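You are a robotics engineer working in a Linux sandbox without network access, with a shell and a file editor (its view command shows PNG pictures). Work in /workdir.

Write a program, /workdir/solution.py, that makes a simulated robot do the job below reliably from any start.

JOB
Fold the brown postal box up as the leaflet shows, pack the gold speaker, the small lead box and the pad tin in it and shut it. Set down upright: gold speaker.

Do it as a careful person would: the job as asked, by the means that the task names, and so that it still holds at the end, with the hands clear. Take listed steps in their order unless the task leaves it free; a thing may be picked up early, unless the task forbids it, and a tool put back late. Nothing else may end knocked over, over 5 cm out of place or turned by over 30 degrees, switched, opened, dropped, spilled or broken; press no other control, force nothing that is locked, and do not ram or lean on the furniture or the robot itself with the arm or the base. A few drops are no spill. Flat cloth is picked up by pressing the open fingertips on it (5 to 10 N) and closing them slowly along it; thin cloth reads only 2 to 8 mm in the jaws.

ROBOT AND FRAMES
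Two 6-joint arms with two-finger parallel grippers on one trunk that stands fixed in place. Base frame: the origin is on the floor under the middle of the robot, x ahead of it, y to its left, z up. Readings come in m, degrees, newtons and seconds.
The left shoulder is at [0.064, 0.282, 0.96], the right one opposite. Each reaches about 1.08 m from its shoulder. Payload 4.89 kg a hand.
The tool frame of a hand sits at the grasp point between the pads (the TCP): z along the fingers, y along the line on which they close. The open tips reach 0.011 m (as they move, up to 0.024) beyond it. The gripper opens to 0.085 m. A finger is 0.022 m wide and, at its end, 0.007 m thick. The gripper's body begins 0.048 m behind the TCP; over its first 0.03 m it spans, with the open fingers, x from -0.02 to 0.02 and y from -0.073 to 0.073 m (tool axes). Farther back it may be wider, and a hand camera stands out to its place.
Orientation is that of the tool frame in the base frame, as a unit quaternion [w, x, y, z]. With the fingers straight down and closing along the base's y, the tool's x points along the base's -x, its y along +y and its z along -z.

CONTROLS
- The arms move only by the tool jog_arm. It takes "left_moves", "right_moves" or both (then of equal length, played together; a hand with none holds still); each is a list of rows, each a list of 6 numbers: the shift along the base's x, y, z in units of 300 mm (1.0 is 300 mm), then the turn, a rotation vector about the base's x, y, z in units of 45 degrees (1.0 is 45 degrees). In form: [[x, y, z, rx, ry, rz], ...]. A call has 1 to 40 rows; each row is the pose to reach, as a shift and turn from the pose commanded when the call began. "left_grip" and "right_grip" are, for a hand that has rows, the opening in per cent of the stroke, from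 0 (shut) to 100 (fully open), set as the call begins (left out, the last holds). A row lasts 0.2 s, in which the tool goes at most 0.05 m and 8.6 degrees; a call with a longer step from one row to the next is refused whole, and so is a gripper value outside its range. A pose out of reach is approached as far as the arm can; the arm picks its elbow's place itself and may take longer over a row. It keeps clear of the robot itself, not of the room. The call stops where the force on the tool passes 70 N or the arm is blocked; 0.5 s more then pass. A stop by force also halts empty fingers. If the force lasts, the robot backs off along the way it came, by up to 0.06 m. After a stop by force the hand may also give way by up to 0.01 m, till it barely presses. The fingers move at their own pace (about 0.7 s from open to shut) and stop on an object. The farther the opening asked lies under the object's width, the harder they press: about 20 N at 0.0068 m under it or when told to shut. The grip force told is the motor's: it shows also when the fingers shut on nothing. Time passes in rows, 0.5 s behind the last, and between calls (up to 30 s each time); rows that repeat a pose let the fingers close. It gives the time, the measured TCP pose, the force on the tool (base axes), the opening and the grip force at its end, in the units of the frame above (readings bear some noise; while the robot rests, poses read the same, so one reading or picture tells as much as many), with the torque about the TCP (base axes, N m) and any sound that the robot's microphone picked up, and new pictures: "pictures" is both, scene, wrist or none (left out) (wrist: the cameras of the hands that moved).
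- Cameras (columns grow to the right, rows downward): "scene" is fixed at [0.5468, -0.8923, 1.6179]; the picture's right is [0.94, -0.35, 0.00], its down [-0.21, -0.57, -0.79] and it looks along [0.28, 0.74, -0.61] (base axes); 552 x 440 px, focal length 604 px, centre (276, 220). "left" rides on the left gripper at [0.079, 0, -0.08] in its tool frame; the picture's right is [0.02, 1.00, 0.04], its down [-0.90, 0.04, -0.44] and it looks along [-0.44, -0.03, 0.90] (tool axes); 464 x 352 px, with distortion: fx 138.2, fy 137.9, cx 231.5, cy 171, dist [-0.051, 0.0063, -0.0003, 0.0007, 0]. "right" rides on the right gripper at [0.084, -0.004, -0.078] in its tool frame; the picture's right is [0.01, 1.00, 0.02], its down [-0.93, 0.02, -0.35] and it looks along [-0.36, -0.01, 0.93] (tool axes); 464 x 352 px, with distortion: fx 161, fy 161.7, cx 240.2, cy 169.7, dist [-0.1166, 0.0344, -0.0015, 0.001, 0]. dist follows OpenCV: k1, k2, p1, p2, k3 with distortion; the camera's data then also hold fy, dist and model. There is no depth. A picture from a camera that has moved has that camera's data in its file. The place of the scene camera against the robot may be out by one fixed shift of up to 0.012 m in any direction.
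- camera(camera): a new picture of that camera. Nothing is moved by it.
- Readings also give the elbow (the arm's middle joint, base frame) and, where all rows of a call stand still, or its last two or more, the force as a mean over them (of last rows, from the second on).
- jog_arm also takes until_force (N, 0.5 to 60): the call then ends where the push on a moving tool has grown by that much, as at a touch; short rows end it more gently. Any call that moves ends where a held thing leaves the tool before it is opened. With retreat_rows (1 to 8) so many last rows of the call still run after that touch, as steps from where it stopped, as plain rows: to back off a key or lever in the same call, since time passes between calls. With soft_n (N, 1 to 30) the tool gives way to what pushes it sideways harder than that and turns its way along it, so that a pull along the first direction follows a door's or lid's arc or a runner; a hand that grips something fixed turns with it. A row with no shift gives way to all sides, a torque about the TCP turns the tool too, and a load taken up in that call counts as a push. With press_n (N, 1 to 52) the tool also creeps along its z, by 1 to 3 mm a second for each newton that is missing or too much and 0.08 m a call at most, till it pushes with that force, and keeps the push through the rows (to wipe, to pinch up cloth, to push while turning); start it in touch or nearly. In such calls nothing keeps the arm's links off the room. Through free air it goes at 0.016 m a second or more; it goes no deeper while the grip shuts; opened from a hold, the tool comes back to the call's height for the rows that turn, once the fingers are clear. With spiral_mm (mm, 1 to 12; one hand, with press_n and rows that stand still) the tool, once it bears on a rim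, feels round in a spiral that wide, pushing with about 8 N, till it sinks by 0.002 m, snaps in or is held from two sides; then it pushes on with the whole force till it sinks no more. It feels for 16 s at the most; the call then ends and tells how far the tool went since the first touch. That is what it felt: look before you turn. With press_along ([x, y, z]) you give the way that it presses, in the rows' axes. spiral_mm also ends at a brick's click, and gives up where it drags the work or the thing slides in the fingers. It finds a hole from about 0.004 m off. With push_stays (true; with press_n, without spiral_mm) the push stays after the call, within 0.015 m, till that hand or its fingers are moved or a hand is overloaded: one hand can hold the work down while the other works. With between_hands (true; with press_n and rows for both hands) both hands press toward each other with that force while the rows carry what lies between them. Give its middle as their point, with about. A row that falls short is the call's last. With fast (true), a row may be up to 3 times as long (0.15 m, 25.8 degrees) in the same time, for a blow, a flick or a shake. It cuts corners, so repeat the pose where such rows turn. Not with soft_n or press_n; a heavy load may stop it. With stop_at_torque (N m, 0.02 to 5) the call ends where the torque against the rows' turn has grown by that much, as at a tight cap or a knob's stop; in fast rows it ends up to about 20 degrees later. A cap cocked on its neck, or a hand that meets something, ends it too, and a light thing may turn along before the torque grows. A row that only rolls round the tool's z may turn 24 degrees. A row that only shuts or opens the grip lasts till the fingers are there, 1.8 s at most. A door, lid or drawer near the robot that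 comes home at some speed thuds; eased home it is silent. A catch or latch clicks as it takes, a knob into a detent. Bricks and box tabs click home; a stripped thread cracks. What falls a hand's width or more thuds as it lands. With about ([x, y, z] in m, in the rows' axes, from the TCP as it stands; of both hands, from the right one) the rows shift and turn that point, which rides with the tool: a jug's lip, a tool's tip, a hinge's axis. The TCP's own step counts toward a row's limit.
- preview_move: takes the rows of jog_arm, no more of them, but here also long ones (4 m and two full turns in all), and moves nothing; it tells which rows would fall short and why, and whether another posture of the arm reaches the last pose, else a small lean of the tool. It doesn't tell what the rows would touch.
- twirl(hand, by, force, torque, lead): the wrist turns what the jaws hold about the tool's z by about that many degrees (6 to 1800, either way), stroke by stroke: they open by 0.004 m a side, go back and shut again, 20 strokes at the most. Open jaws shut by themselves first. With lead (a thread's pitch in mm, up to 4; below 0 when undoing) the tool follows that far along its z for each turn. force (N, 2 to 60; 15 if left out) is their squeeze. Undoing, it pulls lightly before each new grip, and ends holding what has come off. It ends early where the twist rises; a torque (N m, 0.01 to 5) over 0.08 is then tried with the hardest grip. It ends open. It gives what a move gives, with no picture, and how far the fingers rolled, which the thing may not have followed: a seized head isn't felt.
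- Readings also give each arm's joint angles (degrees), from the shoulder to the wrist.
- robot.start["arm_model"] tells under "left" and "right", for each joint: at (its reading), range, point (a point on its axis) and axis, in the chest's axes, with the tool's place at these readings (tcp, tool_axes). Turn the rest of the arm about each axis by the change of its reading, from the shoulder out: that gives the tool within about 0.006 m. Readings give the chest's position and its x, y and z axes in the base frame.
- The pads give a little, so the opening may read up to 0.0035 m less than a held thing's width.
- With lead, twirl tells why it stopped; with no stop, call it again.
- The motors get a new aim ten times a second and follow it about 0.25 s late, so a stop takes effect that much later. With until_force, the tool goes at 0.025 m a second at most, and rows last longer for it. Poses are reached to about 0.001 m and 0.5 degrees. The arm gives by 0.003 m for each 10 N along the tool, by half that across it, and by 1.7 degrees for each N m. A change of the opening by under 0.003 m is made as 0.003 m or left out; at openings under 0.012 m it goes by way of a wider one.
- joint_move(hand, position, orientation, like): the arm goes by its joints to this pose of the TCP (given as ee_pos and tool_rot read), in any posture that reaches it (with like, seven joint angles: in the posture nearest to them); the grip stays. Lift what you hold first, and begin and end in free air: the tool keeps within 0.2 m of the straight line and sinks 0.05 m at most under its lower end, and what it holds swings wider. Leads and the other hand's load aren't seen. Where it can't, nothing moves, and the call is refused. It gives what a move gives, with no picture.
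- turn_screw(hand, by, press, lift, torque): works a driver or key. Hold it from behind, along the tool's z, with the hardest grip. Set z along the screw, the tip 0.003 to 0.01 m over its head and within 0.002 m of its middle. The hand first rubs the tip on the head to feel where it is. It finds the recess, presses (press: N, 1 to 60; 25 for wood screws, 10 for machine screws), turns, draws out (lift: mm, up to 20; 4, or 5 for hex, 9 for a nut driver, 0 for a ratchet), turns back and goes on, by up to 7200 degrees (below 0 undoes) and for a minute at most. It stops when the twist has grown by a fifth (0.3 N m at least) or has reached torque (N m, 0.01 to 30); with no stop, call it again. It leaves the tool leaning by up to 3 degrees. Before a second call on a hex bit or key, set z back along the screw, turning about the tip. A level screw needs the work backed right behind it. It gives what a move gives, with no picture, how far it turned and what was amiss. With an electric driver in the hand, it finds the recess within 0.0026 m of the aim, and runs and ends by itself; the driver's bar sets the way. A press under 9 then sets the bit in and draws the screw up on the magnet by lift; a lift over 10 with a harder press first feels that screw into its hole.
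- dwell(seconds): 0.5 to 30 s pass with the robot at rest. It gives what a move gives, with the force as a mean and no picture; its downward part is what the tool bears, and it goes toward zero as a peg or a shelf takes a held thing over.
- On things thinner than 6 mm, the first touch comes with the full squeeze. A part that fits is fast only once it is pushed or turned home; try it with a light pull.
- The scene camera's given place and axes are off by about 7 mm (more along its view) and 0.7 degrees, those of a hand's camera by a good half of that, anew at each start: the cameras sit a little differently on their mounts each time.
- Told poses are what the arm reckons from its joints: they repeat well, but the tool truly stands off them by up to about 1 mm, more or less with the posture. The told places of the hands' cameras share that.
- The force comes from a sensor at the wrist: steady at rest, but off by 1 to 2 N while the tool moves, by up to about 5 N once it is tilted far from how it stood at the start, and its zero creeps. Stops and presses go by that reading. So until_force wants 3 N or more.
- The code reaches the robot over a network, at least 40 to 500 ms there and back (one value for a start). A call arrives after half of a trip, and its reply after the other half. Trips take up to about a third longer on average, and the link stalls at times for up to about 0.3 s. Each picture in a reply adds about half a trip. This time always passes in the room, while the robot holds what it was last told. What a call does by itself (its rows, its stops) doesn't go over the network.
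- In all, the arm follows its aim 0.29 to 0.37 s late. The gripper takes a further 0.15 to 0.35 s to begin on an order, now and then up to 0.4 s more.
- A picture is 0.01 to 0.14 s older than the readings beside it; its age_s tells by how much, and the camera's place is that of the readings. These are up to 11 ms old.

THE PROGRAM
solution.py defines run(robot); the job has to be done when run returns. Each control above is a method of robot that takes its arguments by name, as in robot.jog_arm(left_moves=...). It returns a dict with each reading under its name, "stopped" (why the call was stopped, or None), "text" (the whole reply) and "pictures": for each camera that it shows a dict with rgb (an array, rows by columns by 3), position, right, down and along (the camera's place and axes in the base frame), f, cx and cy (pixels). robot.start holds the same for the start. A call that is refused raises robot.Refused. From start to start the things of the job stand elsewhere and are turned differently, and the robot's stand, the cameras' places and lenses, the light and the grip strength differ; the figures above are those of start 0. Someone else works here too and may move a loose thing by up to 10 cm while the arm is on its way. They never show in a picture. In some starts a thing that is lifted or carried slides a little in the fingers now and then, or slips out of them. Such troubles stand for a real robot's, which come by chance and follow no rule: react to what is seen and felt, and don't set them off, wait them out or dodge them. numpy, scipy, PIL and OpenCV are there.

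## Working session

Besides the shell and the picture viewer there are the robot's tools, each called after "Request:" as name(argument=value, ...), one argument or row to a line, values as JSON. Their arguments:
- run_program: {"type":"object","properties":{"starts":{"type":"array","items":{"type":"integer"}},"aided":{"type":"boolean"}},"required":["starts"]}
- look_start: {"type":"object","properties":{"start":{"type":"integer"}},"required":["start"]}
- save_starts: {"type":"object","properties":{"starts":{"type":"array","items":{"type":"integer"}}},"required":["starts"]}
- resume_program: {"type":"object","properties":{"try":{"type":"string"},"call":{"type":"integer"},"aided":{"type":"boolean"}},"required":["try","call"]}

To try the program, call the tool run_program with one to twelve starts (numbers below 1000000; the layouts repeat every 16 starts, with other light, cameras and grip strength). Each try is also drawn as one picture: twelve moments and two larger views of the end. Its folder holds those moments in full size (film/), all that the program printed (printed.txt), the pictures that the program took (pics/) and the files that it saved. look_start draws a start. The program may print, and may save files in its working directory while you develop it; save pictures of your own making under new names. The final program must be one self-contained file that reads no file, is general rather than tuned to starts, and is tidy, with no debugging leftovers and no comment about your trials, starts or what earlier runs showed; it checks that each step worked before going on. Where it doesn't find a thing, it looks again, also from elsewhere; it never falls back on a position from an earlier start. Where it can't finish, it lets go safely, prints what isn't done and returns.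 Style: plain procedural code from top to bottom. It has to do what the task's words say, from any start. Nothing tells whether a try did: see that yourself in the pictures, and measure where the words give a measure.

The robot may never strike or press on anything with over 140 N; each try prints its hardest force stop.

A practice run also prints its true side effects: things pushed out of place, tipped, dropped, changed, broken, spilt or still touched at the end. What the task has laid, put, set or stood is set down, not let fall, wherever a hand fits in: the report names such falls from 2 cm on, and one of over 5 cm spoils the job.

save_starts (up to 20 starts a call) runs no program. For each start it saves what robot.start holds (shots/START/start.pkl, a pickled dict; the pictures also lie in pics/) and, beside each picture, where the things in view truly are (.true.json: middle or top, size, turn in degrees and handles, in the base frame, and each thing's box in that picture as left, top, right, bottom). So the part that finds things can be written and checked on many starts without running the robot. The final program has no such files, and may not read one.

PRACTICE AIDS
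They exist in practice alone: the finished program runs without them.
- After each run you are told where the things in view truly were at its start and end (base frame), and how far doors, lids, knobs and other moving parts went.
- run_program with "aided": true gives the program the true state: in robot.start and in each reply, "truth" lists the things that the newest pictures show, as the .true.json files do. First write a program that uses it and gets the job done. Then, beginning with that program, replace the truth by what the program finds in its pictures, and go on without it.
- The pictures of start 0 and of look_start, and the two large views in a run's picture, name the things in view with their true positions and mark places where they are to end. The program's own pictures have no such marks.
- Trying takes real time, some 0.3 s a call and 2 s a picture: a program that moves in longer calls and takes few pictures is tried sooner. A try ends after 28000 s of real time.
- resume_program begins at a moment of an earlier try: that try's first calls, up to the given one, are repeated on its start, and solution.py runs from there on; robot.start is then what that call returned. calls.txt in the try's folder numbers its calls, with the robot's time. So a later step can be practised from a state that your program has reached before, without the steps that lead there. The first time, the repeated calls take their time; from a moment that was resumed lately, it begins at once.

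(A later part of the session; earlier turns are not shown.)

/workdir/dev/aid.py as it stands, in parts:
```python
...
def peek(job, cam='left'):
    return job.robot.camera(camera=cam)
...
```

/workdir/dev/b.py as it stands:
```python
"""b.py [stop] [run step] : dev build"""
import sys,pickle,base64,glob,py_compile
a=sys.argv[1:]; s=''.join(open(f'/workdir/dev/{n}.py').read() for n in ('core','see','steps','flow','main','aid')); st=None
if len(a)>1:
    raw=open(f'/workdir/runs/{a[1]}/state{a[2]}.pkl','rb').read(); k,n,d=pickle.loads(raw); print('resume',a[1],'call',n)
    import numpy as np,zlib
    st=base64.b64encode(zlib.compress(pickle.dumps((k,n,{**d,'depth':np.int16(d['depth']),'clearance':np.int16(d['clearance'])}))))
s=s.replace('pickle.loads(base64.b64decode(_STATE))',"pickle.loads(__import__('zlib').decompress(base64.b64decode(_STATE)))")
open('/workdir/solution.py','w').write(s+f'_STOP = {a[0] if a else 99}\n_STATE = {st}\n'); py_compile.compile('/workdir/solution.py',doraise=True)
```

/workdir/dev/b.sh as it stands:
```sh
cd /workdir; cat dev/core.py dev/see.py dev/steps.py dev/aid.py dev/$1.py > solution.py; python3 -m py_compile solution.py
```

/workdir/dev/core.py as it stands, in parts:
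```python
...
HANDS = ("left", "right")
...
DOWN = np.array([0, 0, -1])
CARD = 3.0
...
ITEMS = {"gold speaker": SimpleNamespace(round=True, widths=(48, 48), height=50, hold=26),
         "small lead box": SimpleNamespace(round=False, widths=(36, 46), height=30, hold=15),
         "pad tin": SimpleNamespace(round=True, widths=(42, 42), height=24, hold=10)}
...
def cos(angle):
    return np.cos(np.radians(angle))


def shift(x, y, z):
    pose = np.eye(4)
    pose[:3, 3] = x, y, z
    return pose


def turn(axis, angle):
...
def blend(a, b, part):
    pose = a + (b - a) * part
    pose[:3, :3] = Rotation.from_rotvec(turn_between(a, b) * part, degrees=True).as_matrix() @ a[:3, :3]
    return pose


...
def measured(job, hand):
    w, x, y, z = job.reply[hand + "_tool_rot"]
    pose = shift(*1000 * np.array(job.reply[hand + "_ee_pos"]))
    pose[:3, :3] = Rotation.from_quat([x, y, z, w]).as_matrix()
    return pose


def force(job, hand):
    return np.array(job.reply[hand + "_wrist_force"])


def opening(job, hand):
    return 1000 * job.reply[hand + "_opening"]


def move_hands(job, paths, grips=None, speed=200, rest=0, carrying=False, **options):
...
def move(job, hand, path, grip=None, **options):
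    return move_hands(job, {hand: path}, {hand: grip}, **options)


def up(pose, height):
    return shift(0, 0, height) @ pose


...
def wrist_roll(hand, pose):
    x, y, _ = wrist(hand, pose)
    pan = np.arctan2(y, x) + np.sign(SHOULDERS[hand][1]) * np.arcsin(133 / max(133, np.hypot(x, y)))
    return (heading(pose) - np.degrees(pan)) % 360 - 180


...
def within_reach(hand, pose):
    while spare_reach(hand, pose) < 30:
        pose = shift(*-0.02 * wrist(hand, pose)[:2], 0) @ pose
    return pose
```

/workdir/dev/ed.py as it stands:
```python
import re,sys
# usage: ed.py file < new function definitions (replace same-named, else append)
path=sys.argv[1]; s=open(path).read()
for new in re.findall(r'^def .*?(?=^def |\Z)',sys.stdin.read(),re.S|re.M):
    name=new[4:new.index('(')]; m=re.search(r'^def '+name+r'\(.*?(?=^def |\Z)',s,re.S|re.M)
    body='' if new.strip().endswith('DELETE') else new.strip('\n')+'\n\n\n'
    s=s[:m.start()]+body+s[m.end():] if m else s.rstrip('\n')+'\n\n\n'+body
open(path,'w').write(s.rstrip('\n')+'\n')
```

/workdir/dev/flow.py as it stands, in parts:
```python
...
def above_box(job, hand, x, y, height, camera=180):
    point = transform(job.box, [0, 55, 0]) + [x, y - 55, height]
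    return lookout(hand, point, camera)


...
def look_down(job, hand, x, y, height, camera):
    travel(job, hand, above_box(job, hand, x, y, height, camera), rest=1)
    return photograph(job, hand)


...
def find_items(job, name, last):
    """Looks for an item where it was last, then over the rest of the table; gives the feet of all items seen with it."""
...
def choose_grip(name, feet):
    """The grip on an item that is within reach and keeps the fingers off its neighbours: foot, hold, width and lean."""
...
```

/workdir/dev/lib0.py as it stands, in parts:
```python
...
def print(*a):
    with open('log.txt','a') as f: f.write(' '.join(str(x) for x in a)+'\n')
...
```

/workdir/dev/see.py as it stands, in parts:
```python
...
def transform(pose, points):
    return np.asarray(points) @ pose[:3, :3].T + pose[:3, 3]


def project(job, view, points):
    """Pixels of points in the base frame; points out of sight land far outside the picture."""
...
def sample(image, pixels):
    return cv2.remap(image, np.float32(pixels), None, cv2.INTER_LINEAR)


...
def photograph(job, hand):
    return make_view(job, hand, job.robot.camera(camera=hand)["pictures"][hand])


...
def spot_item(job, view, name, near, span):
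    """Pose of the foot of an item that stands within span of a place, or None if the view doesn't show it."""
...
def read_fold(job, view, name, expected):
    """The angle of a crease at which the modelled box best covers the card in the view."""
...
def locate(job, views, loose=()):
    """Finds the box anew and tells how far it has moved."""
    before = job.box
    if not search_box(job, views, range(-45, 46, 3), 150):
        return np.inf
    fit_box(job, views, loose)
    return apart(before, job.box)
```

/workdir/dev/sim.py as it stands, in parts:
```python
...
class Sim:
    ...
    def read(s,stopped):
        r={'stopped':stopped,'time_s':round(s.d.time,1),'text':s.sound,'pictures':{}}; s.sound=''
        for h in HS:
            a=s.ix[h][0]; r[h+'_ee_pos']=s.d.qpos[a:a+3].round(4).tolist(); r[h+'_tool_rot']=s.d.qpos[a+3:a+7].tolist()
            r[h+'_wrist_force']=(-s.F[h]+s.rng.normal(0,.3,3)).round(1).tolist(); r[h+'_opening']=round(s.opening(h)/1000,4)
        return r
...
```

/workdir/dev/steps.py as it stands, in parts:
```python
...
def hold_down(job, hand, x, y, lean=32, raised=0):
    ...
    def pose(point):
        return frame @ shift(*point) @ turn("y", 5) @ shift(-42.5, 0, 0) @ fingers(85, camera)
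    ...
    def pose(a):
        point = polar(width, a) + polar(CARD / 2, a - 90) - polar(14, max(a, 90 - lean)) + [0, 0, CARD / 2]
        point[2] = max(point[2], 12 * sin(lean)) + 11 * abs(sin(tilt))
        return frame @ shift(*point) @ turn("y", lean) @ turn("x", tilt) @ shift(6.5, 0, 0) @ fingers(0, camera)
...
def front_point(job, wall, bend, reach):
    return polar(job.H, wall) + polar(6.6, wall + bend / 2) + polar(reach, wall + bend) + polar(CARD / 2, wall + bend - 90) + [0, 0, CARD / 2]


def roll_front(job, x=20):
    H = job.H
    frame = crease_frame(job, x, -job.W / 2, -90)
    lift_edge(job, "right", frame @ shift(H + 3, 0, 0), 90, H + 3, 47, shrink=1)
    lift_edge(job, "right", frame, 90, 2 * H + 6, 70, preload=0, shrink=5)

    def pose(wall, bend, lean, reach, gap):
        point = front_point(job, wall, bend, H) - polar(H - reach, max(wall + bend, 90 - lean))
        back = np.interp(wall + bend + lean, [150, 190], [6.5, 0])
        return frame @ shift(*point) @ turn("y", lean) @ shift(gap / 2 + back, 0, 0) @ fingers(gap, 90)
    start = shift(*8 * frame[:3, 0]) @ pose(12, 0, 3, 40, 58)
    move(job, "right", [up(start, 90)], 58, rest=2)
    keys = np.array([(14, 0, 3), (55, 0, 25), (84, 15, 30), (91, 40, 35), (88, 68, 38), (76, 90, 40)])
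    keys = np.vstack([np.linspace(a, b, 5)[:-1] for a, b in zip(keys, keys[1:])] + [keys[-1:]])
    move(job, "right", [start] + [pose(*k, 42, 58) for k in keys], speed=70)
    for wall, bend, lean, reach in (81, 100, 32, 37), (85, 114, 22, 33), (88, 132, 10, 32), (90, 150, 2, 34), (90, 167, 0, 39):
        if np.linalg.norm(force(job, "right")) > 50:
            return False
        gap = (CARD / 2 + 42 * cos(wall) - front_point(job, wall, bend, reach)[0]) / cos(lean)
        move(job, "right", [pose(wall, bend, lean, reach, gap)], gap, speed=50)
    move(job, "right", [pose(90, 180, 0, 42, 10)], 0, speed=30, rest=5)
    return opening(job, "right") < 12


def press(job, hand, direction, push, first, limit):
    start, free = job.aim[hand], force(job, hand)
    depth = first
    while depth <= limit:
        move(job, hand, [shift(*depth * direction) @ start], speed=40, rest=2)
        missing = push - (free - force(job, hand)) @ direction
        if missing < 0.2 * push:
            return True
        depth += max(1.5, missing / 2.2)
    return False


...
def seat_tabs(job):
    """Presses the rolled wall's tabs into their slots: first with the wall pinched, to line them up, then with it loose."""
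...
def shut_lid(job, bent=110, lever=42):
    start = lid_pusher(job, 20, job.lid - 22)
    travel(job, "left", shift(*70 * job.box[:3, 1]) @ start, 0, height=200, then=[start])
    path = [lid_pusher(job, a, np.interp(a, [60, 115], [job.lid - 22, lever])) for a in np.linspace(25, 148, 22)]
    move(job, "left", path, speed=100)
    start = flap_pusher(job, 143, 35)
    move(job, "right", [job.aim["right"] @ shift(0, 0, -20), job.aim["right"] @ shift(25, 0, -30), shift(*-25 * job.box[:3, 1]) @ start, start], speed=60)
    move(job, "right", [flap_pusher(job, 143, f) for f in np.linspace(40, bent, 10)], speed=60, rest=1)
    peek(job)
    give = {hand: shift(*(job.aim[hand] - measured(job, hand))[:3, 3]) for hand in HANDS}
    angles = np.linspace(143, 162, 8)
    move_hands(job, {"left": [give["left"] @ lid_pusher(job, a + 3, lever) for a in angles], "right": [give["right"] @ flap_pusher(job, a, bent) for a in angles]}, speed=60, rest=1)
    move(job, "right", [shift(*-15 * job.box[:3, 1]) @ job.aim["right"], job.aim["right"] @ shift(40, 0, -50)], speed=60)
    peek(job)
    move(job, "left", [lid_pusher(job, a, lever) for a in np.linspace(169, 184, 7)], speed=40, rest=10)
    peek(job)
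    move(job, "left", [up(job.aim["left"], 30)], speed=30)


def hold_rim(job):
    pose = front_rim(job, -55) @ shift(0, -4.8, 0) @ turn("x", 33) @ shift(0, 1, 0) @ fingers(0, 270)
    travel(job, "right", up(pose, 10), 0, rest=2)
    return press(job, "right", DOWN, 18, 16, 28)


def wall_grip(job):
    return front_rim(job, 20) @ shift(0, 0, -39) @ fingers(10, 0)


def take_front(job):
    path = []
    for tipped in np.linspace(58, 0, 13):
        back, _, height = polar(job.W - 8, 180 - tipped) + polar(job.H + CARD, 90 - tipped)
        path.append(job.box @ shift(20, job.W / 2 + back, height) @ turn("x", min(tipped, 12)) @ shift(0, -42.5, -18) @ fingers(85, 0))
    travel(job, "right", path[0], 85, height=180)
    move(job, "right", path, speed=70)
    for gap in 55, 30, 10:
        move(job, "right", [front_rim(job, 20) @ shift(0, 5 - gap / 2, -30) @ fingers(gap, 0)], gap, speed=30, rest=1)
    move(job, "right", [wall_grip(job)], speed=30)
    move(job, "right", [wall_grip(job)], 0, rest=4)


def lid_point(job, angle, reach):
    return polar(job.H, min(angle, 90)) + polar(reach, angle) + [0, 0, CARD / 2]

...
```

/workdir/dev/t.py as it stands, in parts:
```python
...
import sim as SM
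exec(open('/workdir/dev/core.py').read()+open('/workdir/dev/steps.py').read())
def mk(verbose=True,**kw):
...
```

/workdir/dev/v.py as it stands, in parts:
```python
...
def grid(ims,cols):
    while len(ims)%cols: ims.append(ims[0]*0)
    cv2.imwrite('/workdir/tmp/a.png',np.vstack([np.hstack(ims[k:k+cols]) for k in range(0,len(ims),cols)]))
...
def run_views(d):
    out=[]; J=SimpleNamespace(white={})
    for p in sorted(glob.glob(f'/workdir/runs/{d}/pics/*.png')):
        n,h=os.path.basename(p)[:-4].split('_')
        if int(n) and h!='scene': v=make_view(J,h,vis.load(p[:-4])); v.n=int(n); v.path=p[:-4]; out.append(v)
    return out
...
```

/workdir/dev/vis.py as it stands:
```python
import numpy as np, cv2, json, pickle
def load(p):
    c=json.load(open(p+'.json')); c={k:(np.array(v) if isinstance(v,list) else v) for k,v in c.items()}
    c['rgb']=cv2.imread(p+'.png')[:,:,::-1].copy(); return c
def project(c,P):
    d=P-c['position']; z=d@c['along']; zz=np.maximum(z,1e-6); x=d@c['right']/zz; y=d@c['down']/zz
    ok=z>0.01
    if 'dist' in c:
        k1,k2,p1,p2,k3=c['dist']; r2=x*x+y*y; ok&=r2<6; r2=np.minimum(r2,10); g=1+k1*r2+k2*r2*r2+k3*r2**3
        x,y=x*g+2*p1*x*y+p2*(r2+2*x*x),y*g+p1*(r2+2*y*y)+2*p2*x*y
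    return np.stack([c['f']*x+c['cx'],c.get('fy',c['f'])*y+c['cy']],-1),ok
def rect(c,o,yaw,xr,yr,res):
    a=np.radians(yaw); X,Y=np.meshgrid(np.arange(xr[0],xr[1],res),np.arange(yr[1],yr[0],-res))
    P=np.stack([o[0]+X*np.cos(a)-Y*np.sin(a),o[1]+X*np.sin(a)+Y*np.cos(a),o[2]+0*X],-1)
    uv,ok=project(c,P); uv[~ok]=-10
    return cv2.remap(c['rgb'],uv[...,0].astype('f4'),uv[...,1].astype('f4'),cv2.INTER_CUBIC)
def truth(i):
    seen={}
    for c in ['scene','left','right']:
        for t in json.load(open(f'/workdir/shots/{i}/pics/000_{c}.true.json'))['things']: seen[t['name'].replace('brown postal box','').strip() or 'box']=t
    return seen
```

Request:
run_program(
  starts=[2,7,9,14],
  aided=true,
)

```text
start 2: the program ran to its end; ended at 613 s after 312 calls; force stops 0; side effects: none; picture: runs/038_start2/film.png
truly, at the start (base frame, m): brown postal box middle [0.532, 0.164, 0.743], turned -98.0 degrees; gold speaker middle [0.593, -0.158, 0.771], turned 11.0 degrees; brown postal box inside top [0.534, 0.164, 0.744], turned -98.0 degrees; small lead box middle [0.516, -0.132, 0.76], turned -90.0 degrees; pad tin middle [0.421, -0.122, 0.756], turned 178.0 degrees; brown postal box left side middle [0.552, 0.298, 0.743], turned to -0.0 degrees (shut 90.0, open 0.0); spray bottle middle [0.591, -0.387, 0.876], turned 109.0 degrees; brown postal box front wall middle [0.443, 0.177, 0.743], turned to -0.0 degrees (shut 90.0, open 0.0); brown postal box left front ear middle [0.465, 0.311, 0.743], turned to -0.0 degrees (shut 90.0, open 0.0); brown postal box wall top middle [0.411, 0.182, 0.743], turned to -0.0 degrees (shut 90.0, open 0.0); brown postal box back wall middle [0.621, 0.151, 0.743], turned to -0.0 degrees (shut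 90.0, open 0.0); brown postal box left back ear middle [0.637, 0.285, 0.743], turned to 0.0 degrees (shut 90.0, open 0.0); brown postal box inner wall middle [0.378, 0.187, 0.743], turned to -0.0 degrees (shut 90.0, open 0.0); brown postal box right side middle [0.513, 0.03, 0.743], turned to -0.0 degrees (shut 90.0, open 0.0); brown postal box right front ear middle [0.425, 0.043, 0.743], turned to -0.0 degrees (shut 90.0, open 0.0); brown postal box lid middle [0.705, 0.139, 0.743], turned to -0.0 degrees (shut 90.0, open 0.0)
truly, at the end (base frame, m): brown postal box wall top middle [0.515, 0.103, 0.802], turned to 85.6 degrees (shut 90.0, open 0.0); brown postal box front wall middle [0.514, 0.099, 0.773], turned to 89.5 degrees (shut 90.0, open 0.0); brown postal box back wall middle [0.522, 0.22, 0.772], turned to 87.9 degrees (shut 90.0, open 0.0); brown postal box inner wall middle [0.515, 0.106, 0.773], turned to 93.7 degrees (shut 90.0, open 0.0); brown postal box lid flap middle [0.515, 0.111, 0.775], turned to 87.1 degrees (shut 90.0, open 0.0); brown postal box lid middle [0.519, 0.166, 0.801], turned to 92.7 degrees (shut 90.0, open 0.0); order tray middle [0.502, -0.141, 0.747], turned -91.0 degrees; brown postal box left lid wing middle [0.42, 0.17, 0.78], turned to 96.2 degrees (shut 90.0, open 0.0); brown postal box right side middle [0.624, 0.153, 0.772], turned to 89.5 degrees (shut 90.0, open 0.0); brown postal box left side middle [0.413, 0.166, 0.772], turned to 89.5 degrees (shut 90.0, open 0.0); spray bottle middle [0.591, -0.387, 0.876], turned 109.0 degrees
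truly, parts that move: brown postal box left side turns from 90 (shut) to 0 (open) degrees: -0 at the start, -0 to 159.5 on the way, 89.5 at the end; brown postal box front wall turns from 90 (shut) to 0 (open) degrees: -0 at the start, -1 to 91.1 on the way, 89.5 at the end; brown postal box left front ear turns from 90 (shut) to 0 (open) degrees: -0 at the start, -72.4 to 153.7 on the way, 89.6 at the end; brown postal box wall top turns from 90 (shut) to 0 (open) degrees: -0 at the start, -0.1 to 94.4 on the way, 85.6 at the end; brown postal box back wall turns from 90 (shut) to 0 (open) degrees: -0 at the start, -1.4 to 90.5 on the way, 87.9 at the end; brown postal box left back ear turns from 90 (shut) to 0 (open) degrees: 0 at the start, -72.4 to 153.1 on the way, 89.5 at the end; brown postal box inner wall turns from 90 (shut) to 0 (open) degrees: -0 at the start, -0 to 120.5 on the way, 93.7 at the end; brown postal box right side turns from 90 (shut) to 0 (open) degrees: -0 at the start, -0 to 158.4 on the way, 89.5 at the end

start 7: the program ran to its end; ended at 350 s after 172 calls; force stops 0; side effects: post box is still touched; post box front is still touched; post box inner is still touched; picture: runs/038_start7/film.png
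truly, at the start (base frame, m): brown postal box middle [0.567, 0.203, 0.734], turned -160.0 degrees; gold speaker middle [0.42, -0.053, 0.762], turned 83.0 degrees; brown postal box inside top [0.568, 0.202, 0.736], turned -160.0 degrees; small lead box middle [0.419, -0.131, 0.752], turned -157.0 degrees; pad tin middle [0.476, -0.195, 0.75], turned -88.0 degrees; brown postal box left front ear middle [0.651, 0.336, 0.734], turned to -0.0 degrees (shut 90.0, open 0.0); brown postal box lid flap middle [0.667, -0.07, 0.734], turned to -0.0 degrees (shut 90.0, open 0.0); brown postal box left side middle [0.684, 0.246, 0.734], turned to -0.0 degrees (shut 90.0, open 0.0); order tray middle [0.442, -0.134, 0.739], turned 24.0 degrees; brown postal box right lid wing middle [0.532, -0.025, 0.734], turned to 0.0 degrees (shut 90.0, open 0.0); brown postal box front wall middle [0.532, 0.299, 0.734], turned to -0.0 degrees (shut 90.0, open 0.0); brown postal box wall top middle [0.521, 0.332, 0.734], turned to 0.0 degrees (shut 90.0, open 0.0); brown postal box inner wall middle [0.509, 0.364, 0.734], turned to 0.0 degrees (shut 90.0, open 0.0); brown postal box lid middle [0.636, 0.017, 0.734], turned to -0.0 degrees (shut 90.0, open 0.0); brown postal box left back ear middle [0.717, 0.155, 0.734], turned to 0.0 degrees (shut 90.0, open 0.0); spray bottle middle [0.944, -0.308, 0.868], turned 75.0 degrees
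truly, at the end (base frame, m): brown postal box middle [0.596, 0.199, 0.734], turned -4.0 degrees; gold speaker middle [0.42, -0.053, 0.762], turned 83.0 degrees; brown postal box inside top [0.596, 0.201, 0.736], turned -4.0 degrees; small lead box middle [0.419, -0.131, 0.752], turned -157.0 degrees; pad tin middle [0.476, -0.195, 0.75], turned -88.0 degrees; brown postal box wall top middle [0.592, 0.131, 0.8], turned to 50.7 degrees (shut 90.0, open 0.0); brown postal box inner wall middle [0.592, 0.142, 0.772], turned to 113.9 degrees (shut 90.0, open 0.0); brown postal box front wall middle [0.591, 0.128, 0.766], turned to 89.6 degrees (shut 90.0, open 0.0); brown postal box back wall middle [0.603, 0.301, 0.735], turned to 0.3 degrees (shut 90.0, open 0.0); brown postal box right front ear middle [0.658, 0.127, 0.768], turned to 89.5 degrees (shut 90.0, open 0.0); brown postal box left back ear middle [0.535, 0.274, 0.768], turned to 81.5 degrees (shut 90.0, open 0.0); brown postal box right back ear middle [0.666, 0.264, 0.768], turned to 84.2 degrees (shut 90.0, open 0.0); brown postal box left front ear middle [0.526, 0.136, 0.768], turned to 89.5 degrees (shut 90.0, open 0.0); brown postal box right side middle [0.691, 0.192, 0.766], turned to 86.6 degrees (shut 90.0, open 0.0); brown postal box left side middle [0.502, 0.205, 0.766], turned to 86.5 degrees (shut 90.0, open 0.0); brown postal box lid middle [0.609, 0.397, 0.735], turned to -0.3 degrees (shut 90.0, open 0.0)
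truly, parts that move: brown postal box left front ear turns from 90 (shut) to 0 (open) degrees: -0 at the start, -71.4 to 153.6 on the way, 89.5 at the end; brown postal box lid flap turns from 90 (shut) to 0 (open) degrees: -0 at the start, -0 to -0 on the way, -0 at the end; brown postal box left side turns from 90 (shut) to 0 (open) degrees: -0 at the start, -0 to 159.1 on the way, 86.5 at the end; brown postal box right lid wing turns from 90 (shut) to 0 (open) degrees: 0 at the start, 0 to 0 on the way, 0 at the end; brown postal box front wall turns from 90 (shut) to 0 (open) degrees: -0 at the start, -1.5 to 89.6 on the way, 89.6 at the end; brown postal box wall top turns from 90 (shut) to 0 (open) degrees: 0 at the start, -0.2 to 50.7 on the way, 50.7 at the end; brown postal box inner wall turns from 90 (shut) to 0 (open) degrees: 0 at the start, 0 to 113.9 on the way, 113.9 at the end; brown postal box lid turns from 90 (shut) to 0 (open) degrees: -0 at the start, -0.3 to 0.4 on the way, -0.3 at the end
Not done: roll and lock the front wall, raise the back wall, fold the lid's wings and flap, pack the items, shut the lid, end

start 9: the program ran to its end; ended at 573 s after 278 calls; force stops 0; side effects: none; picture: runs/038_start9/film.png
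truly, at the start (base frame, m): brown postal box middle [0.786, 0.165, 0.739], turned -10.0 degrees; gold speaker middle [0.879, -0.179, 0.767], turned -98.0 degrees; brown postal box inside top [0.786, 0.166, 0.741], turned -10.0 degrees; small lead box middle [0.933, -0.116, 0.757], turned -118.0 degrees; pad tin middle [0.983, -0.053, 0.753], turned 111.0 degrees; spray bottle middle [0.828, -0.432, 0.873], turned -143.0 degrees; brown postal box left side middle [0.66, 0.186, 0.739], turned to -0.0 degrees (shut 90.0, open 0.0); brown postal box left back ear middle [0.676, 0.276, 0.739], turned to 0.0 degrees (shut 90.0, open 0.0); brown postal box left front ear middle [0.645, 0.095, 0.739], turned to -0.0 degrees (shut 90.0, open 0.0); brown postal box left lid wing middle [0.704, 0.369, 0.739], turned to 0.0 degrees (shut 90.0, open 0.0); brown postal box back wall middle [0.802, 0.258, 0.739], turned to -0.0 degrees (shut 90.0, open 0.0); brown postal box inner wall middle [0.759, 0.007, 0.739], turned to 0.0 degrees (shut 90.0, open 0.0); order tray middle [0.939, -0.14, 0.744], turned 142.0 degrees; brown postal box front wall middle [0.77, 0.071, 0.739], turned to -0.0 degrees (shut 90.0, open 0.0); brown postal box wall top middle [0.765, 0.039, 0.739], turned to 0.0 degrees (shut 90.0, open 0.0); brown postal box lid middle [0.817, 0.347, 0.739], turned to -0.0 degrees (shut 90.0, open 0.0)
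truly, at the end (base frame, m): brown postal box middle [0.725, 0.131, 0.739], turned -2.0 degrees; gold speaker middle [0.78, 0.124, 0.767], turned -110.0 degrees; brown postal box inside top [0.725, 0.133, 0.741], turned -2.0 degrees; small lead box middle [0.933, -0.116, 0.757], turned -118.0 degrees; pad tin middle [0.983, -0.054, 0.753], turned 111.0 degrees; order tray middle [0.939, -0.141, 0.744], turned 142.0 degrees; brown postal box lid flap middle [0.734, 0.347, 0.864], turned to 50.7 degrees (shut 90.0, open 0.0); brown postal box lid middle [0.732, 0.296, 0.804], turned to 5.6 degrees (shut 90.0, open 0.0); brown postal box left lid wing middle [0.64, 0.29, 0.823], turned to 96.2 degrees (shut 90.0, open 0.0); brown postal box right lid wing middle [0.823, 0.283, 0.823], turned to 96.3 degrees (shut 90.0, open 0.0); spray bottle middle [0.828, -0.432, 0.873], turned -143.0 degrees; brown postal box wall top middle [0.722, 0.069, 0.798], turned to 88.7 degrees (shut 90.0, open 0.0); brown postal box front wall middle [0.722, 0.065, 0.769], turned to 89.5 degrees (shut 90.0, open 0.0); brown postal box right side middle [0.823, 0.127, 0.769], turned to 89.6 degrees (shut 90.0, open 0.0); brown postal box inner wall middle [0.722, 0.072, 0.769], turned to 90.6 degrees (shut 90.0, open 0.0); brown postal box back wall middle [0.729, 0.222, 0.754], turned to 30.2 degrees (shut 90.0, open 0.0)
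truly, parts that move: brown postal box left side turns from 90 (shut) to 0 (open) degrees: -0 at the start, -0 to 158.6 on the way, 89.5 at the end; brown postal box left back ear turns from 90 (shut) to 0 (open) degrees: 0 at the start, -69.8 to 153 on the way, 84.3 at the end; brown postal box left front ear turns from 90 (shut) to 0 (open) degrees: -0 at the start, -70.2 to 152.5 on the way, 89.6 at the end; brown postal box left lid wing turns from 90 (shut) to 0 (open) degrees: 0 at the start, 0 to 172 on the way, 96.2 at the end; brown postal box back wall turns from 90 (shut) to 0 (open) degrees: -0 at the start, -0.9 to 86.5 on the way, 30.2 at the end; brown postal box inner wall turns from 90 (shut) to 0 (open) degrees: 0 at the start, 0 to 120.9 on the way, 90.6 at the end; brown postal box front wall turns from 90 (shut) to 0 (open) degrees: -0 at the start, -1.3 to 90.5 on the way, 89.5 at the end; brown postal box wall top turns from 90 (shut) to 0 (open) degrees: 0 at the start, 0 to 94.7 on the way, 88.7 at the end
Not done: pack the items, shut the lid, end

start 14: the program ran to its end; ended at 642 s after 308 calls; force stops 0; side effects: none; picture: runs/038_start14/film.png
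truly, at the start (base frame, m): brown postal box middle [0.379, 0.193, 0.743], turned -85.0 degrees; gold speaker middle [0.316, -0.17, 0.77], turned -6.0 degrees; brown postal box inside top [0.38, 0.193, 0.744], turned -85.0 degrees; small lead box middle [0.386, -0.154, 0.76], turned 2.0 degrees; pad tin middle [0.439, -0.115, 0.757], turned 21.0 degrees; spray bottle middle [0.877, -0.131, 0.876], turned -55.0 degrees; brown postal box left lid wing middle [0.547, 0.325, 0.743], turned to 0.0 degrees (shut 90.0, open 0.0); brown postal box lid middle [0.553, 0.207, 0.743], turned to -0.0 degrees (shut 90.0, open 0.0); brown postal box lid flap middle [0.634, 0.214, 0.743], turned to -0.0 degrees (shut 90.0, open 0.0); brown postal box left back ear middle [0.454, 0.33, 0.743], turned to 0.0 degrees (shut 90.0, open 0.0); brown postal box back wall middle [0.469, 0.2, 0.743], turned to -0.0 degrees (shut 90.0, open 0.0); postal box leaflet middle [0.865, 0.26, 0.874], turned -86.0 degrees; brown postal box left side middle [0.368, 0.323, 0.743], turned to -0.0 degrees (shut 90.0, open 0.0); brown postal box right lid wing middle [0.566, 0.09, 0.743], turned to 0.0 degrees (shut 90.0, open 0.0); order tray middle [0.383, -0.135, 0.747], turned 114.0 degrees; brown postal box right back ear middle [0.476, 0.07, 0.743], turned to 0.0 degrees (shut 90.0, open 0.0)
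truly, at the end (base frame, m): brown postal box wall top middle [0.511, 0.154, 0.802], turned to 86.9 degrees (shut 90.0, open 0.0); brown postal box back wall middle [0.516, 0.273, 0.773], turned to 88.0 degrees (shut 90.0, open 0.0); brown postal box front wall middle [0.511, 0.151, 0.773], turned to 89.5 degrees (shut 90.0, open 0.0); brown postal box inner wall middle [0.511, 0.158, 0.773], turned to 92.4 degrees (shut 90.0, open 0.0); brown postal box lid flap middle [0.511, 0.163, 0.774], turned to 86.3 degrees (shut 90.0, open 0.0); brown postal box lid middle [0.514, 0.219, 0.801], turned to 93.6 degrees (shut 90.0, open 0.0); brown postal box left lid wing middle [0.42, 0.22, 0.779], turned to 96.3 degrees (shut 90.0, open 0.0); brown postal box right side middle [0.614, 0.207, 0.773], turned to 89.7 degrees (shut 90.0, open 0.0); brown postal box left side middle [0.412, 0.216, 0.773], turned to 89.7 degrees (shut 90.0, open 0.0); order tray middle [0.383, -0.135, 0.747], turned 114.0 degrees; postal box leaflet middle [0.865, 0.26, 0.874], turned -86.0 degrees; spray bottle middle [0.877, -0.131, 0.876], turned -55.0 degrees
truly, parts that move: brown postal box left lid wing turns from 90 (shut) to 0 (open) degrees: 0 at the start, 0 to 172 on the way, 96.3 at the end; brown postal box lid turns from 90 (shut) to 0 (open) degrees: -0 at the start, -0.1 to 93.6 on the way, 93.6 at the end; brown postal box lid flap turns from 90 (shut) to 0 (open) degrees: -0 at the start, -21.6 to 108.3 on the way, 86.3 at the end; brown postal box left back ear turns from 90 (shut) to 0 (open) degrees: 0 at the start, -72.1 to 153.3 on the way, 89.5 at the end; brown postal box back wall turns from 90 (shut) to 0 (open) degrees: -0 at the start, -0.6 to 90.5 on the way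, 88 at the end; brown postal box left side turns from 90 (shut) to 0 (open) degrees: -0 at the start, -0 to 159.3 on the way, 89.7 at the end; brown postal box right lid wing turns from 90 (shut) to 0 (open) degrees: 0 at the start, 0 to 172 on the way, 96.3 at the end; brown postal box right back ear turns from 90 (shut) to 0 (open) degrees: 0 at the start, -71.1 to 153.1 on the way, 89.5 at the end
```

```bash
cd /workdir; python3 dev/l.py 038 4 4 | grep -v "lift_edge\|press [0-9.]* R" | sed 's/stopped in row \(.\) (\(.\)[a-z]* hand): the held thing left the tool; the commanded pose is now the measured one/LEFT\1\2/g' | cut -c1-420; python3 dev/l.py 038_start9 7 | cut -c1-330 | sed -n 8,22p
```

```text
##### 038_start14
== 4 roll and lock the front wall call 118 > rbe82 #S 0.84 #F 232 [2,0,-1,0.2] 86,87,81,80,81,81
132 roll_front 293.5 R o58.4; R [1,2,6] e[0,1,3]; R [-1,2,7] e[0,1,2] o49.1; R [-1,0,6] e[0,1,3] o41.6
136 roll_front 306.8 R [1,0,2] e[0,1,2] o33.5 LEFT2r; L [-1,1,31] e[2,2,10]; R [1,1,4] e[0,0,2] o33.1; R [-2,-1,12] e[0,0,6] o27.6; R [-7,-1,23] e[0,1,11] o21.2; R [-2,-1,16] e[0,0,7] o9.2 > [2,-1,-1,0.2] t60 i120 f90 rfe90 nfe90 rs88
145 seat_tabs 323.2 R [-1,0,7] e[1,0,3] o9.2
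146 press 325.1 L [-2,0,25] e[-1,0,9]
147 press 326.7 L [-5,0,52] e[-1,1,18] heard: click, click > t81 i99 ns89
149 seat_tabs 329.1 R o13.7 > t93 i88 rs90; L [-4,3,56] e[0,0,21]; L [0,0,-2] > [2,0,-1,-0.8] i86

##### 038_start2
== 4 roll and lock the front wall call 127 > rbe82 #S 0.81 #F 255 [0,-0,-1,0.5] 86,86,81,80,81,81
141 roll_front 294.5 R o58.3; R [1,0,7] e[1,1,3]; R [1,1,9] e[1,2,3] o49.2; R [-1,2,10] e[1,2,5] o42.0; R [1,0,11] e[2,2,5] o33.6; R [0,-1,16] e[2,2,8] o30.0; R [-1,1,24] e[2,3,12] o24.8; R [0,-1,14] e[2,1,6] o9.2 > [0,-1,-1,-0.5] t59 i120 f90 rfe90 nfe90 rs88 ns88
152 seat_tabs 320.0 R [2,-1,5] o9.2
153 press 321.7 L [-2,1,27] e[0,1,9]
154 press 323.2 L [-4,5,51] e[0,1,18] heard: click, click > t82 i99
156 seat_tabs 325.4 R o14.4 > [0,-1,-2,-0.5] 1 t92 i89; L [-4,2,58] e[0,1,21]; L > [0,-1,-1,-0.5] i86 ns90 rs90

##### 038_start7
== 4 roll and lock the front wall call 150 > [-3,2,0,1.4] rbe84 #S 0.74 #F 208 [0,-1,0,0.1] 86,86,81,77,88,81
164 roll_front 332.6 R o58.0; R [2,0,6] e[1,2,2]; R [2,3,7] e[1,2,2] o48.5; R [3,2,7] e[1,2,4] o40.8; R [1,0,9] e[1,2,5] o33.2; R [-2,0,20] e[1,2,10] o29.2; R [-5,4,31] e[1,4,16] o25.7; R [-3,5,28] e[1,4,15] o17.7 > [0,-2,0,0.1] t50 i114 f90 rfe90 nfe90 rs86

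##### 038_start9
== 4 roll and lock the front wall call 127 > [-2,2,0,1.4] rbe84 #S 0.79 #F 230 [2,1,0,-0.2] 86,85,79,78,81,84
141 roll_front 301.0 R e[0,0,-2] o58.4; R [-1,-2,2]; R [-2,-3,3] o48.8; R [-2,-1,4] o40.3
145 roll_front 314.2 R [-2,-2,2] e[1,2,6] o33.3 LEFT2r; L [3,0,30] e[3,1,13]; R [3,2,7] e[1,1,4] o33.3; R [1,2,18] e[1,1,9] o27.7; R [-1,6,25] e[1,3,14] o22.8; R [0,3,24] e[1,1,12] o9.2 > [1,-0,0,-0.2] t59 i121 f90 rfe90 nfe90 rs88 ns88
154 seat_tabs 330.8 R [1,1,18] e[1,1,7] o9.2
155 press 332.6 L [-3,0,18] e[0,0,10]; L [-8,1,45] e[0,0,22] > [1,1,0,-0.2] t63 i116
158 seat_tabs 337.2 R e[1,1,6] o13.9 heard: click, click > [1,1,-1,-0.2] 1 t91 i89; L [-7,3,53] e[0,0,26]; L [1,0,-4] > [1,1,0,-0.2] t94 i86 ns90 rs90
253 press 526.6 R [1,0,-2]; R; R [1,0,2]
256 place 531.1 R o57.8; R; R o85.1 #I gold speaker [-0. -0.] 110 #I gold speaker None #I small lead box [-1. -1.] -2 #I pad tin [-2. -1.] -111 #I small lead box None #I gold speaker None #I small lead box [ 1. -1.] -2 #I pad tin [-3. -1.] -111 #I small lead box None #I gold speaker None #I small lead box [-0. -1.] 1 #I pad tin 
```

```bash
cd /workdir && python3 dev/l.py 038_start9 7 | tail -n 2 | cut -c330-900; ls runs/038_start9/pics/*.png | tail -4; python3 - <<'P'
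exec(open('/workdir/dev/v.py').read())
V=run_views('038_start9'); grid([np.uint8(v.image[:,:,::-1]) for v in V[-2:]],2)
job=SimpleNamespace(**pickle.load(open('runs/038_start9/state7.pkl','rb'))[2])
x,y=np.mgrid[-50:50:.5,-50:50:.5]; P=transform(shift(933,-116,772)@turn('z',-118),np.dstack([x,y,0*x]))
for v in V[-2:]:
    col=sample(v.colours,project(job,v,P)); print(np.median(col[80:120,62:78].reshape(-1,3),axis=0),np.median(col[80:120,100:135].reshape(-1,3),axis=0),job.white,v.pose[:3,3])
P
```

```text
 [-1. -1.] -111 #I small lead box None #I gold speaker None #I small lead box [1. 1.] 1 #I pad tin [-3.  1.] -111 #I small lead box None
runs/038_start9/pics/315_right.png
runs/038_start9/pics/318_right.png
runs/038_start9/pics/321_right.png
runs/038_start9/pics/323_right.png
[1.2  0.87 0.63] [1.45 1.41 1.3 ] {'left': array([182., 198., 220.], dtype=float32), 'right': array([154., 165., 181.], dtype=float32)} [ 793.4 -172.9 1017.9]
[1.56 1.41 1.29] [1.45 1.39 1.27] {'left': array([182., 198., 220.], dtype=float32), 'right': array([154., 165., 181.], dtype=float32)} [949.1 -92.6 938.9]
```

View /workdir/tmp/a.png

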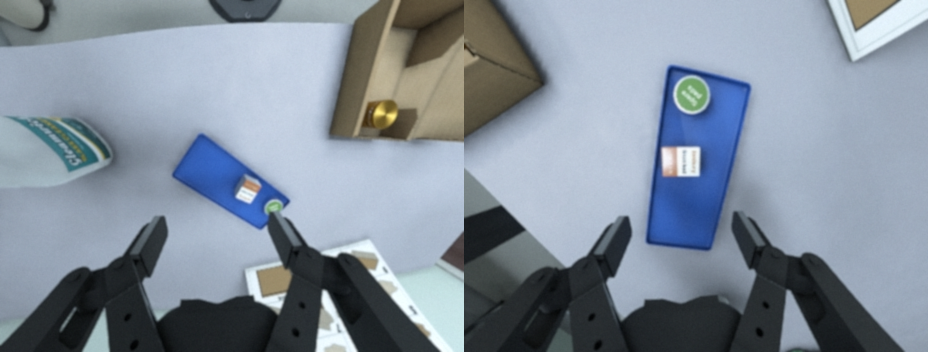

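```bash
cd /workdir && sed -n '/^158 /,/^190 /p' runs/038_start9/log.txt | grep -v None | cut -c1-110 | grep " R \| r " | head -14; grep " travel " runs/038_start9/log.txt | awk '{print $1,$4,$5,$6}' | tr '\n' ';' | cut -c1-1800; sed -n 143,160p runs/038_start9/calls.txt | cut -c1-200
```

```text
158 seat_tabs 337.2 l [-5,3,40] R e[1,1,6] o13.9 heard: click, click
164 draw_near 344.6 l [2,1,-4] R e[2,0,7] o9.6
165 draw_near 346.0 l [1,0,-3] R [0,4,18] e[0,2,9]
166 travel 347.0 L [2,1,-3] r [-1,4,17]
167 travel 352.0 L o85.1 r [-1,3,16]
168 press 353.5 L [-3,2,7] e[0,1,2] r [1,3,17]
169 lift_edge 354.7 L [-1,1,3] r [1,3,17]
170 press 356.3 L [0,4,3] e[1,2,1] r [0,2,17]
171 press 357.6 L [-1,7,1] e[0,2,1] r [0,0,17]
172 lift_edge 361.0 L [0,7,2] e[0,2,0] r [0,-9,17]
173 lift_edge 362.4 L r [1,-4,18]
174 raise_back 364.2 L [2,0,-3] o39.9 r [0,-5,17]
175 raise_back 366.5 L [3,0,-3] r [0,-4,16]
176 raise_back 368.7 L [3,-4,-2] e[0,-2,0] o3.3 r [1,-1,17]
45 R [0,-3,-2] o0.0;51 L o85.1 r;59 L o0.0 r;62 L [0,0,-2] r;63 L r [2,-3,25];65 L o85.1 r;72 L o0.0 r;75 L r [0,-3,25];76 L r [0,-3,25];78 L o56.1 r;84 L r [1,-3,25];85 L o56.1 r;91 R [-1,-3,-3] ;92 R [0,-2,-2] o0.0;97 L [0,0,-2] r;98 L o56.1 r;104 L r [4,0,24];105 L o56.1 r;113 L r [4,0,27];114 L o0.0 r;117 L r [1,-1,27];118 L o0.0 r;122 L r [3,-3,26];123 L [2,0,-2] o0.0;128 l [3,0,28] R;129 l [5,-1,28] R;131 l [3,0,28] R;152 L [2,0,-3] r;153 L [1,0,-3] o0.0;166 L [2,1,-3] r;167 L o85.1 r;186 R  ;187 R [0,-2,-2] o0.0;193 L o85.1 r;200 L [1,0,-2] o0.0;203 L [1,0,-2] r;204 L [0,1,-2] r;206 L o84.8 r;213 L o0.0 r;216 L r [4,0,23];217 L r [4,0,23];219 L [2,0,-2] o0.0;222 L [2,0,-3] r;223 L r [2,-2,23];225 L o85.1 r;227 R [0,-2,-2] ;228 R o84.8 ;237 R  ;238 R  ;241 R o85.1 ;243 R o85.1 ;245 R o70.0 ;248 R [0,0,-2] ;249 R  ;260 R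 o85.1 ;262 R o85.1 ;264 R  ;265 R o85.1 ;267 R o85.1 ;269 R  ;270 R o85.1 ;272 R o85.1 ;274 R  ;275 R o85.1 ;277 R o85.1 ;
143 310.6 s jog_arm
144 312.5 s jog_arm
145 314.2 s jog_arm
146 315.4 s jog_arm
147 316.3 s jog_arm
148 318.0 s jog_arm
149 319.7 s jog_arm
150 322.8 s jog_arm
151 322.9 s camera
152 324.4 s jog_arm
153 329.0 s jog_arm
154 330.8 s jog_arm
155 332.6 s jog_arm
156 334.1 s jog_arm
157 334.2 s camera
158 337.2 s jog_arm
159 337.3 s camera
160 339.1 s jog_arm
```

```bash
cd /workdir && sed -n '/^177 /,/^192 /p' runs/038_start9/log.txt | grep -v None | cut -c1-150; sed -n '/^217 /,/^238 /p' runs/038_start9/log.txt | grep -v None | cut -c1-200; grep -h " travel " runs/037_start0/log.txt | grep "e\[" | cut -c1-70 | tr '\n' ';'
```

```text
177 press 370.1 L [4,-10,-3] e[0,-3,-1] r [0,3,15]
178 raise_back 375.3 L [-3,2,-4] r [3,1,17]
180 raise_back 379.4 L [0,-2,-3] r [3,2,16]
181 raise_back 382.1 L [2,0,-2] o85.1 r [1,1,16]
182 raise_back 384.1 L [1,0,-2] r [1,0,16]
== 6 fold the lid's wings and flap call 183
184 fold_lid_edges 386.0 R o40.3
186 travel 387.7 R
187 travel 393.4 R [0,-2,-2] o0.0
188 hold_down 396.6 R [0,-3,-2]
189 press 398.4 R [-6,-4,14] e[0,0,10]
190 press 399.7 R [-10,-7,26] e[0,0,16]
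191 hold_down 400.7 R [7,2,22] e[4,1,16]
217 travel 456.3 L r [4,0,23]
# read_fold ('wing', 1) 100
219 travel 460.7 L [2,0,-2] o0.0 r [3,0,23]
220 push_over 466.0 L [2,3,-2] r [3,-3,23]
221 push_over 468.0 L [2,0,-2] r [3,-3,23]
222 travel 469.4 L [2,0,-3] r [3,-3,23]
223 travel 472.9 L r [2,-2,23]
# read_fold flap 55
== 7 pack the items call 224
225 travel 476.5 L o85.1 r [2,-3,23]
227 travel 478.3 R [0,-2,-2]
228 travel 484.1 R o84.8
229 take_front 487.5 R
230 take_front 489.0 R o54.8
231 take_front 490.6 R o30.0
232 take_front 492.0 R o9.9
233 take_front 493.1 R [0,0,2]
234 take_front 495.1 R o9.6
236 pack 497.4 R o40.3
237 travel 498.7 R
238 travel 504.3 R
83 travel 172.9 R [2,0,-2] e[0,1,-2];122 travel 271.4 l [1,-2,24] R e[0,0,-2];124 travel 274.3 l [1,-4,24] R e[1,0,-2] o85.1;226 travel 500.9 L [-1,12,-2] e[-5,25,-6] r [-3,-5,24] left hand out o;228 travel 504.3 L e[0,-4,1] o84.8 r [1,1,25];305 travel 646.5 L e[1,-4,1] o0.0 r [0,-1,17];
```

```bash
cd /workdir && python3 - <<'P'
s=open('dev/steps.py').read()
old=s[s.index('        if np.linalg.norm(force(job, "right")) > 50:'):s.index('def press(')]
new='''        if np.linalg.norm(force(job, "right")) > 45:
            return False
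        if force(job, "right")[2] > 15:
            move(job, "right", [job.aim["right"]], opening(job, "right") + 6, rest=2)
        gap = (CARD / 2 + 42 * cos(wall) - front_point(job, wall, bend, reach)[0]) / cos(lean)
        move(job, "right", [pose(wall, bend, lean, reach, gap)], gap, speed=50)
    for _ in range(4):
        move(job, "right", [pose(90, 180, 0, 40, 10)], 0, speed=30, rest=5)
        if opening(job, "right") < 11:
            return opening(job, "right") > 7.5
        move(job, "right", [job.aim["right"]], opening(job, "right") + 8, rest=2)
    return False


'''
s=s.replace(old,new)
open('dev/steps.py','w').write(s)
P
python3 dev/ed.py dev/steps.py <<'P'
def travel(job, hand, pose, grip=None, height=110, **options):
    """Goes to the pose by way of a height above the table, rolling the wrist the way that it can."""
    level = job.box[2, 3] + height + 24
    start, goal = (up(p, max(0, level - p[2, 3])) for p in (job.aim[hand], pose))
    if job.aim[hand][2, 3] < level - 1:
        move(job, hand, [start], rest=1)
        if np.linalg.norm((measured(job, hand) - job.aim[hand])[:3, 3]) > 2.5:
            job.aim[hand] = measured(job, hand)
    roll = wrist_roll(hand, goal) - wrist_roll(hand, start)
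    middle = blend(start @ turn("z", -roll / 2), goal @ turn("z", roll / 2), 0.5)
    return move(job, hand, [middle, goal, pose], grip, **options)
P
python3 - <<'P'
s=open('/workdir/dev/steps.py').read()
s=s.replace(', 0, height=200, then=[start])',', 0, height=200)').replace('move(job, "left", path, speed=100)','move(job, "left", [start] + path, speed=100)')
s=s.replace('''    move(job, "right", [wall_grip(job)], speed=30)
    move(job, "right", [wall_grip(job)], 0, rest=4)
''','''    move(job, "right", [wall_grip(job)], speed=30)
    move(job, "right", [wall_grip(job)], 0, rest=4)
    caught = 7 < opening(job, "right") < 12
    move(job, "right", [wall_grip(job)], 40, rest=4)
    return caught
''')
open('/workdir/dev/steps.py','w').write(s)
P
python3 dev/ed.py dev/flow.py <<'P'
def lock_front(job):
    job.sounds = ""
    locate(job, [look_down(job, "right", 0, -110, 150, 0)], list(job.folds))
    for _ in range(3):
        rolled = roll_front(job)
        peek(job)
        if rolled and seat_tabs(job):
            job.folds.update(front=90, top=90, inner=90)
            return True
        move(job, "right", [job.aim["right"]], 60, rest=4)
        look_down(job, "right", 0, -110, 150, 0)
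        if not hold_down(job, "left", 0, job.W / 2 - 15, 38):
            break
    return False
def pick(job, name, feet):
    """Takes hold of an item; gives the hand's pose against the item's foot and the hand's lean, or None."""
    for x, y in (-40, 0), (-5, 0), (-30, 45), (-30, -45):
        foot, hold, width, lean = choose_grip(name, feet)
        travel(job, "right", within_reach("right", foot @ shift(x, y, 70) @ hold), 85, rest=1)
        seen = spot_item(job, photograph(job, "right"), name, foot[:3, 3], 70)
        if seen is not None:
            feet[name] = seen
            if np.linalg.norm((seen - foot)[:3, 3]) < 15:
                break
    else:
        return None
    foot, hold, width, lean = choose_grip(name, feet)
    travel(job, "right", up(foot @ hold, 65 - ITEMS[name].hold), width + 22, height=60, rest=1)
    if not move(job, "right", [foot @ hold], until_force=8):
        return None
    move(job, "right", [foot @ hold], 0, rest=6)
    if abs(opening(job, "right") - width) < 8:
        return hold, lean
    move(job, "right", [foot @ hold], width + 22, rest=4)
    return None
def holding(job):
    return opening(job, "right") > 15 and "held thing left" not in job.reply["text"]
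def set_down(job, pose):
    """Lowers the item in the right hand till it bears, and lets go of it unless it meets something far above the pose."""
    if move(job, "right", [up(pose, 8)], until_force=6, carrying=True):
        press(job, "right", DOWN, 3.5, 7, 18)
    if not holding(job) or measured(job, "right")[2, 3] > pose[2, 3] + 18:
        return False
    move(job, "right", [up(job.aim["right"], 1)], opening(job, "right") + 8, rest=4)
    move(job, "right", [up(pose, job.H + 15)], speed=100)
    return True
def place(job, name, hold, lean):
    """Carries the item in the right hand to its place in the box, sets it down and looks whether it stands there."""
    x, y = {"gold speaker": (job.L / 2 - 44, -3), "small lead box": (44 - job.L / 2, 0), "pad tin": (0, job.W / 2 - 42)}[name]
    slot = shift(x, y, CARD) @ turn("z", 0 if lean and x >= 0 else 180) @ hold
    origin, height = job.aim["right"], job.H + 20 + ITEMS[name].hold
    for _ in range(4):
        travel(job, "right", up(job.box @ slot, job.H + 15), height=height, rest=1, carrying=True)
        if not holding(job):
            return False
        before = job.box
        if 7 < locate(job, [photograph(job, hand) for hand in HANDS], ["back"]) < np.inf:
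            continue
        job.box = before
        if set_down(job, job.box @ slot):
            break
    else:
        travel(job, "right", up(origin, 40), height=height)
        set_down(job, origin)
        return False
    target = transform(job.box, [x, y, 0])
    for aside in (-40, 0), (-5, 0), (-30, 30):
        move(job, "right", [within_reach("right", up(job.box @ slot, job.H + 40) @ shift(*aside, 0))], 85, rest=2)
        foot = spot_item(job, photograph(job, "right"), name, target, 70)
        if foot is not None:
            return np.linalg.norm(foot[:2, 3] - target[:2]) < 12
    return False
def pack(job):
    travel(job, "left", above_box(job, "left", 0, 290, 260), 85)
    take_front(job)
    view = look_down(job, "right", 60, 0, 170, 180)
    job.folds.update(back=32, lid=5)
    if locate(job, [photograph(job, "left"), view], ["back", "lid", "flap", ("wing", -1), ("wing", 1), ("side", -1), ("side", 1)]) == np.inf:
        return False
    for name in ITEMS:
        last = []
        for _ in range(4):
            feet = find_items(job, name, last)
            grip = feet and pick(job, name, feet)
            if grip and place(job, name, *grip):
                break
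            last = [job.aim["right"][:2, 3]]
        else:
            return False
    return True
def close_box(job):
    for _ in range(3):
        if hold_rim(job):
            shut_lid(job)
        move_hands(job, {hand: [up(job.aim[hand], 80), above_box(job, hand, 60, y, 150)] for hand, y in zip(HANDS, (190, -130))},
                   dict.fromkeys(HANDS, 85), rest=10)
        views = [photograph(job, hand) for hand in HANDS]
        job.folds.update(back=88, flap=88)
        if read_fold(job, views[0], "lid", 92) > 84:
            return True
    return False
P
python3 dev/b.py
```

```text
(no output)
```

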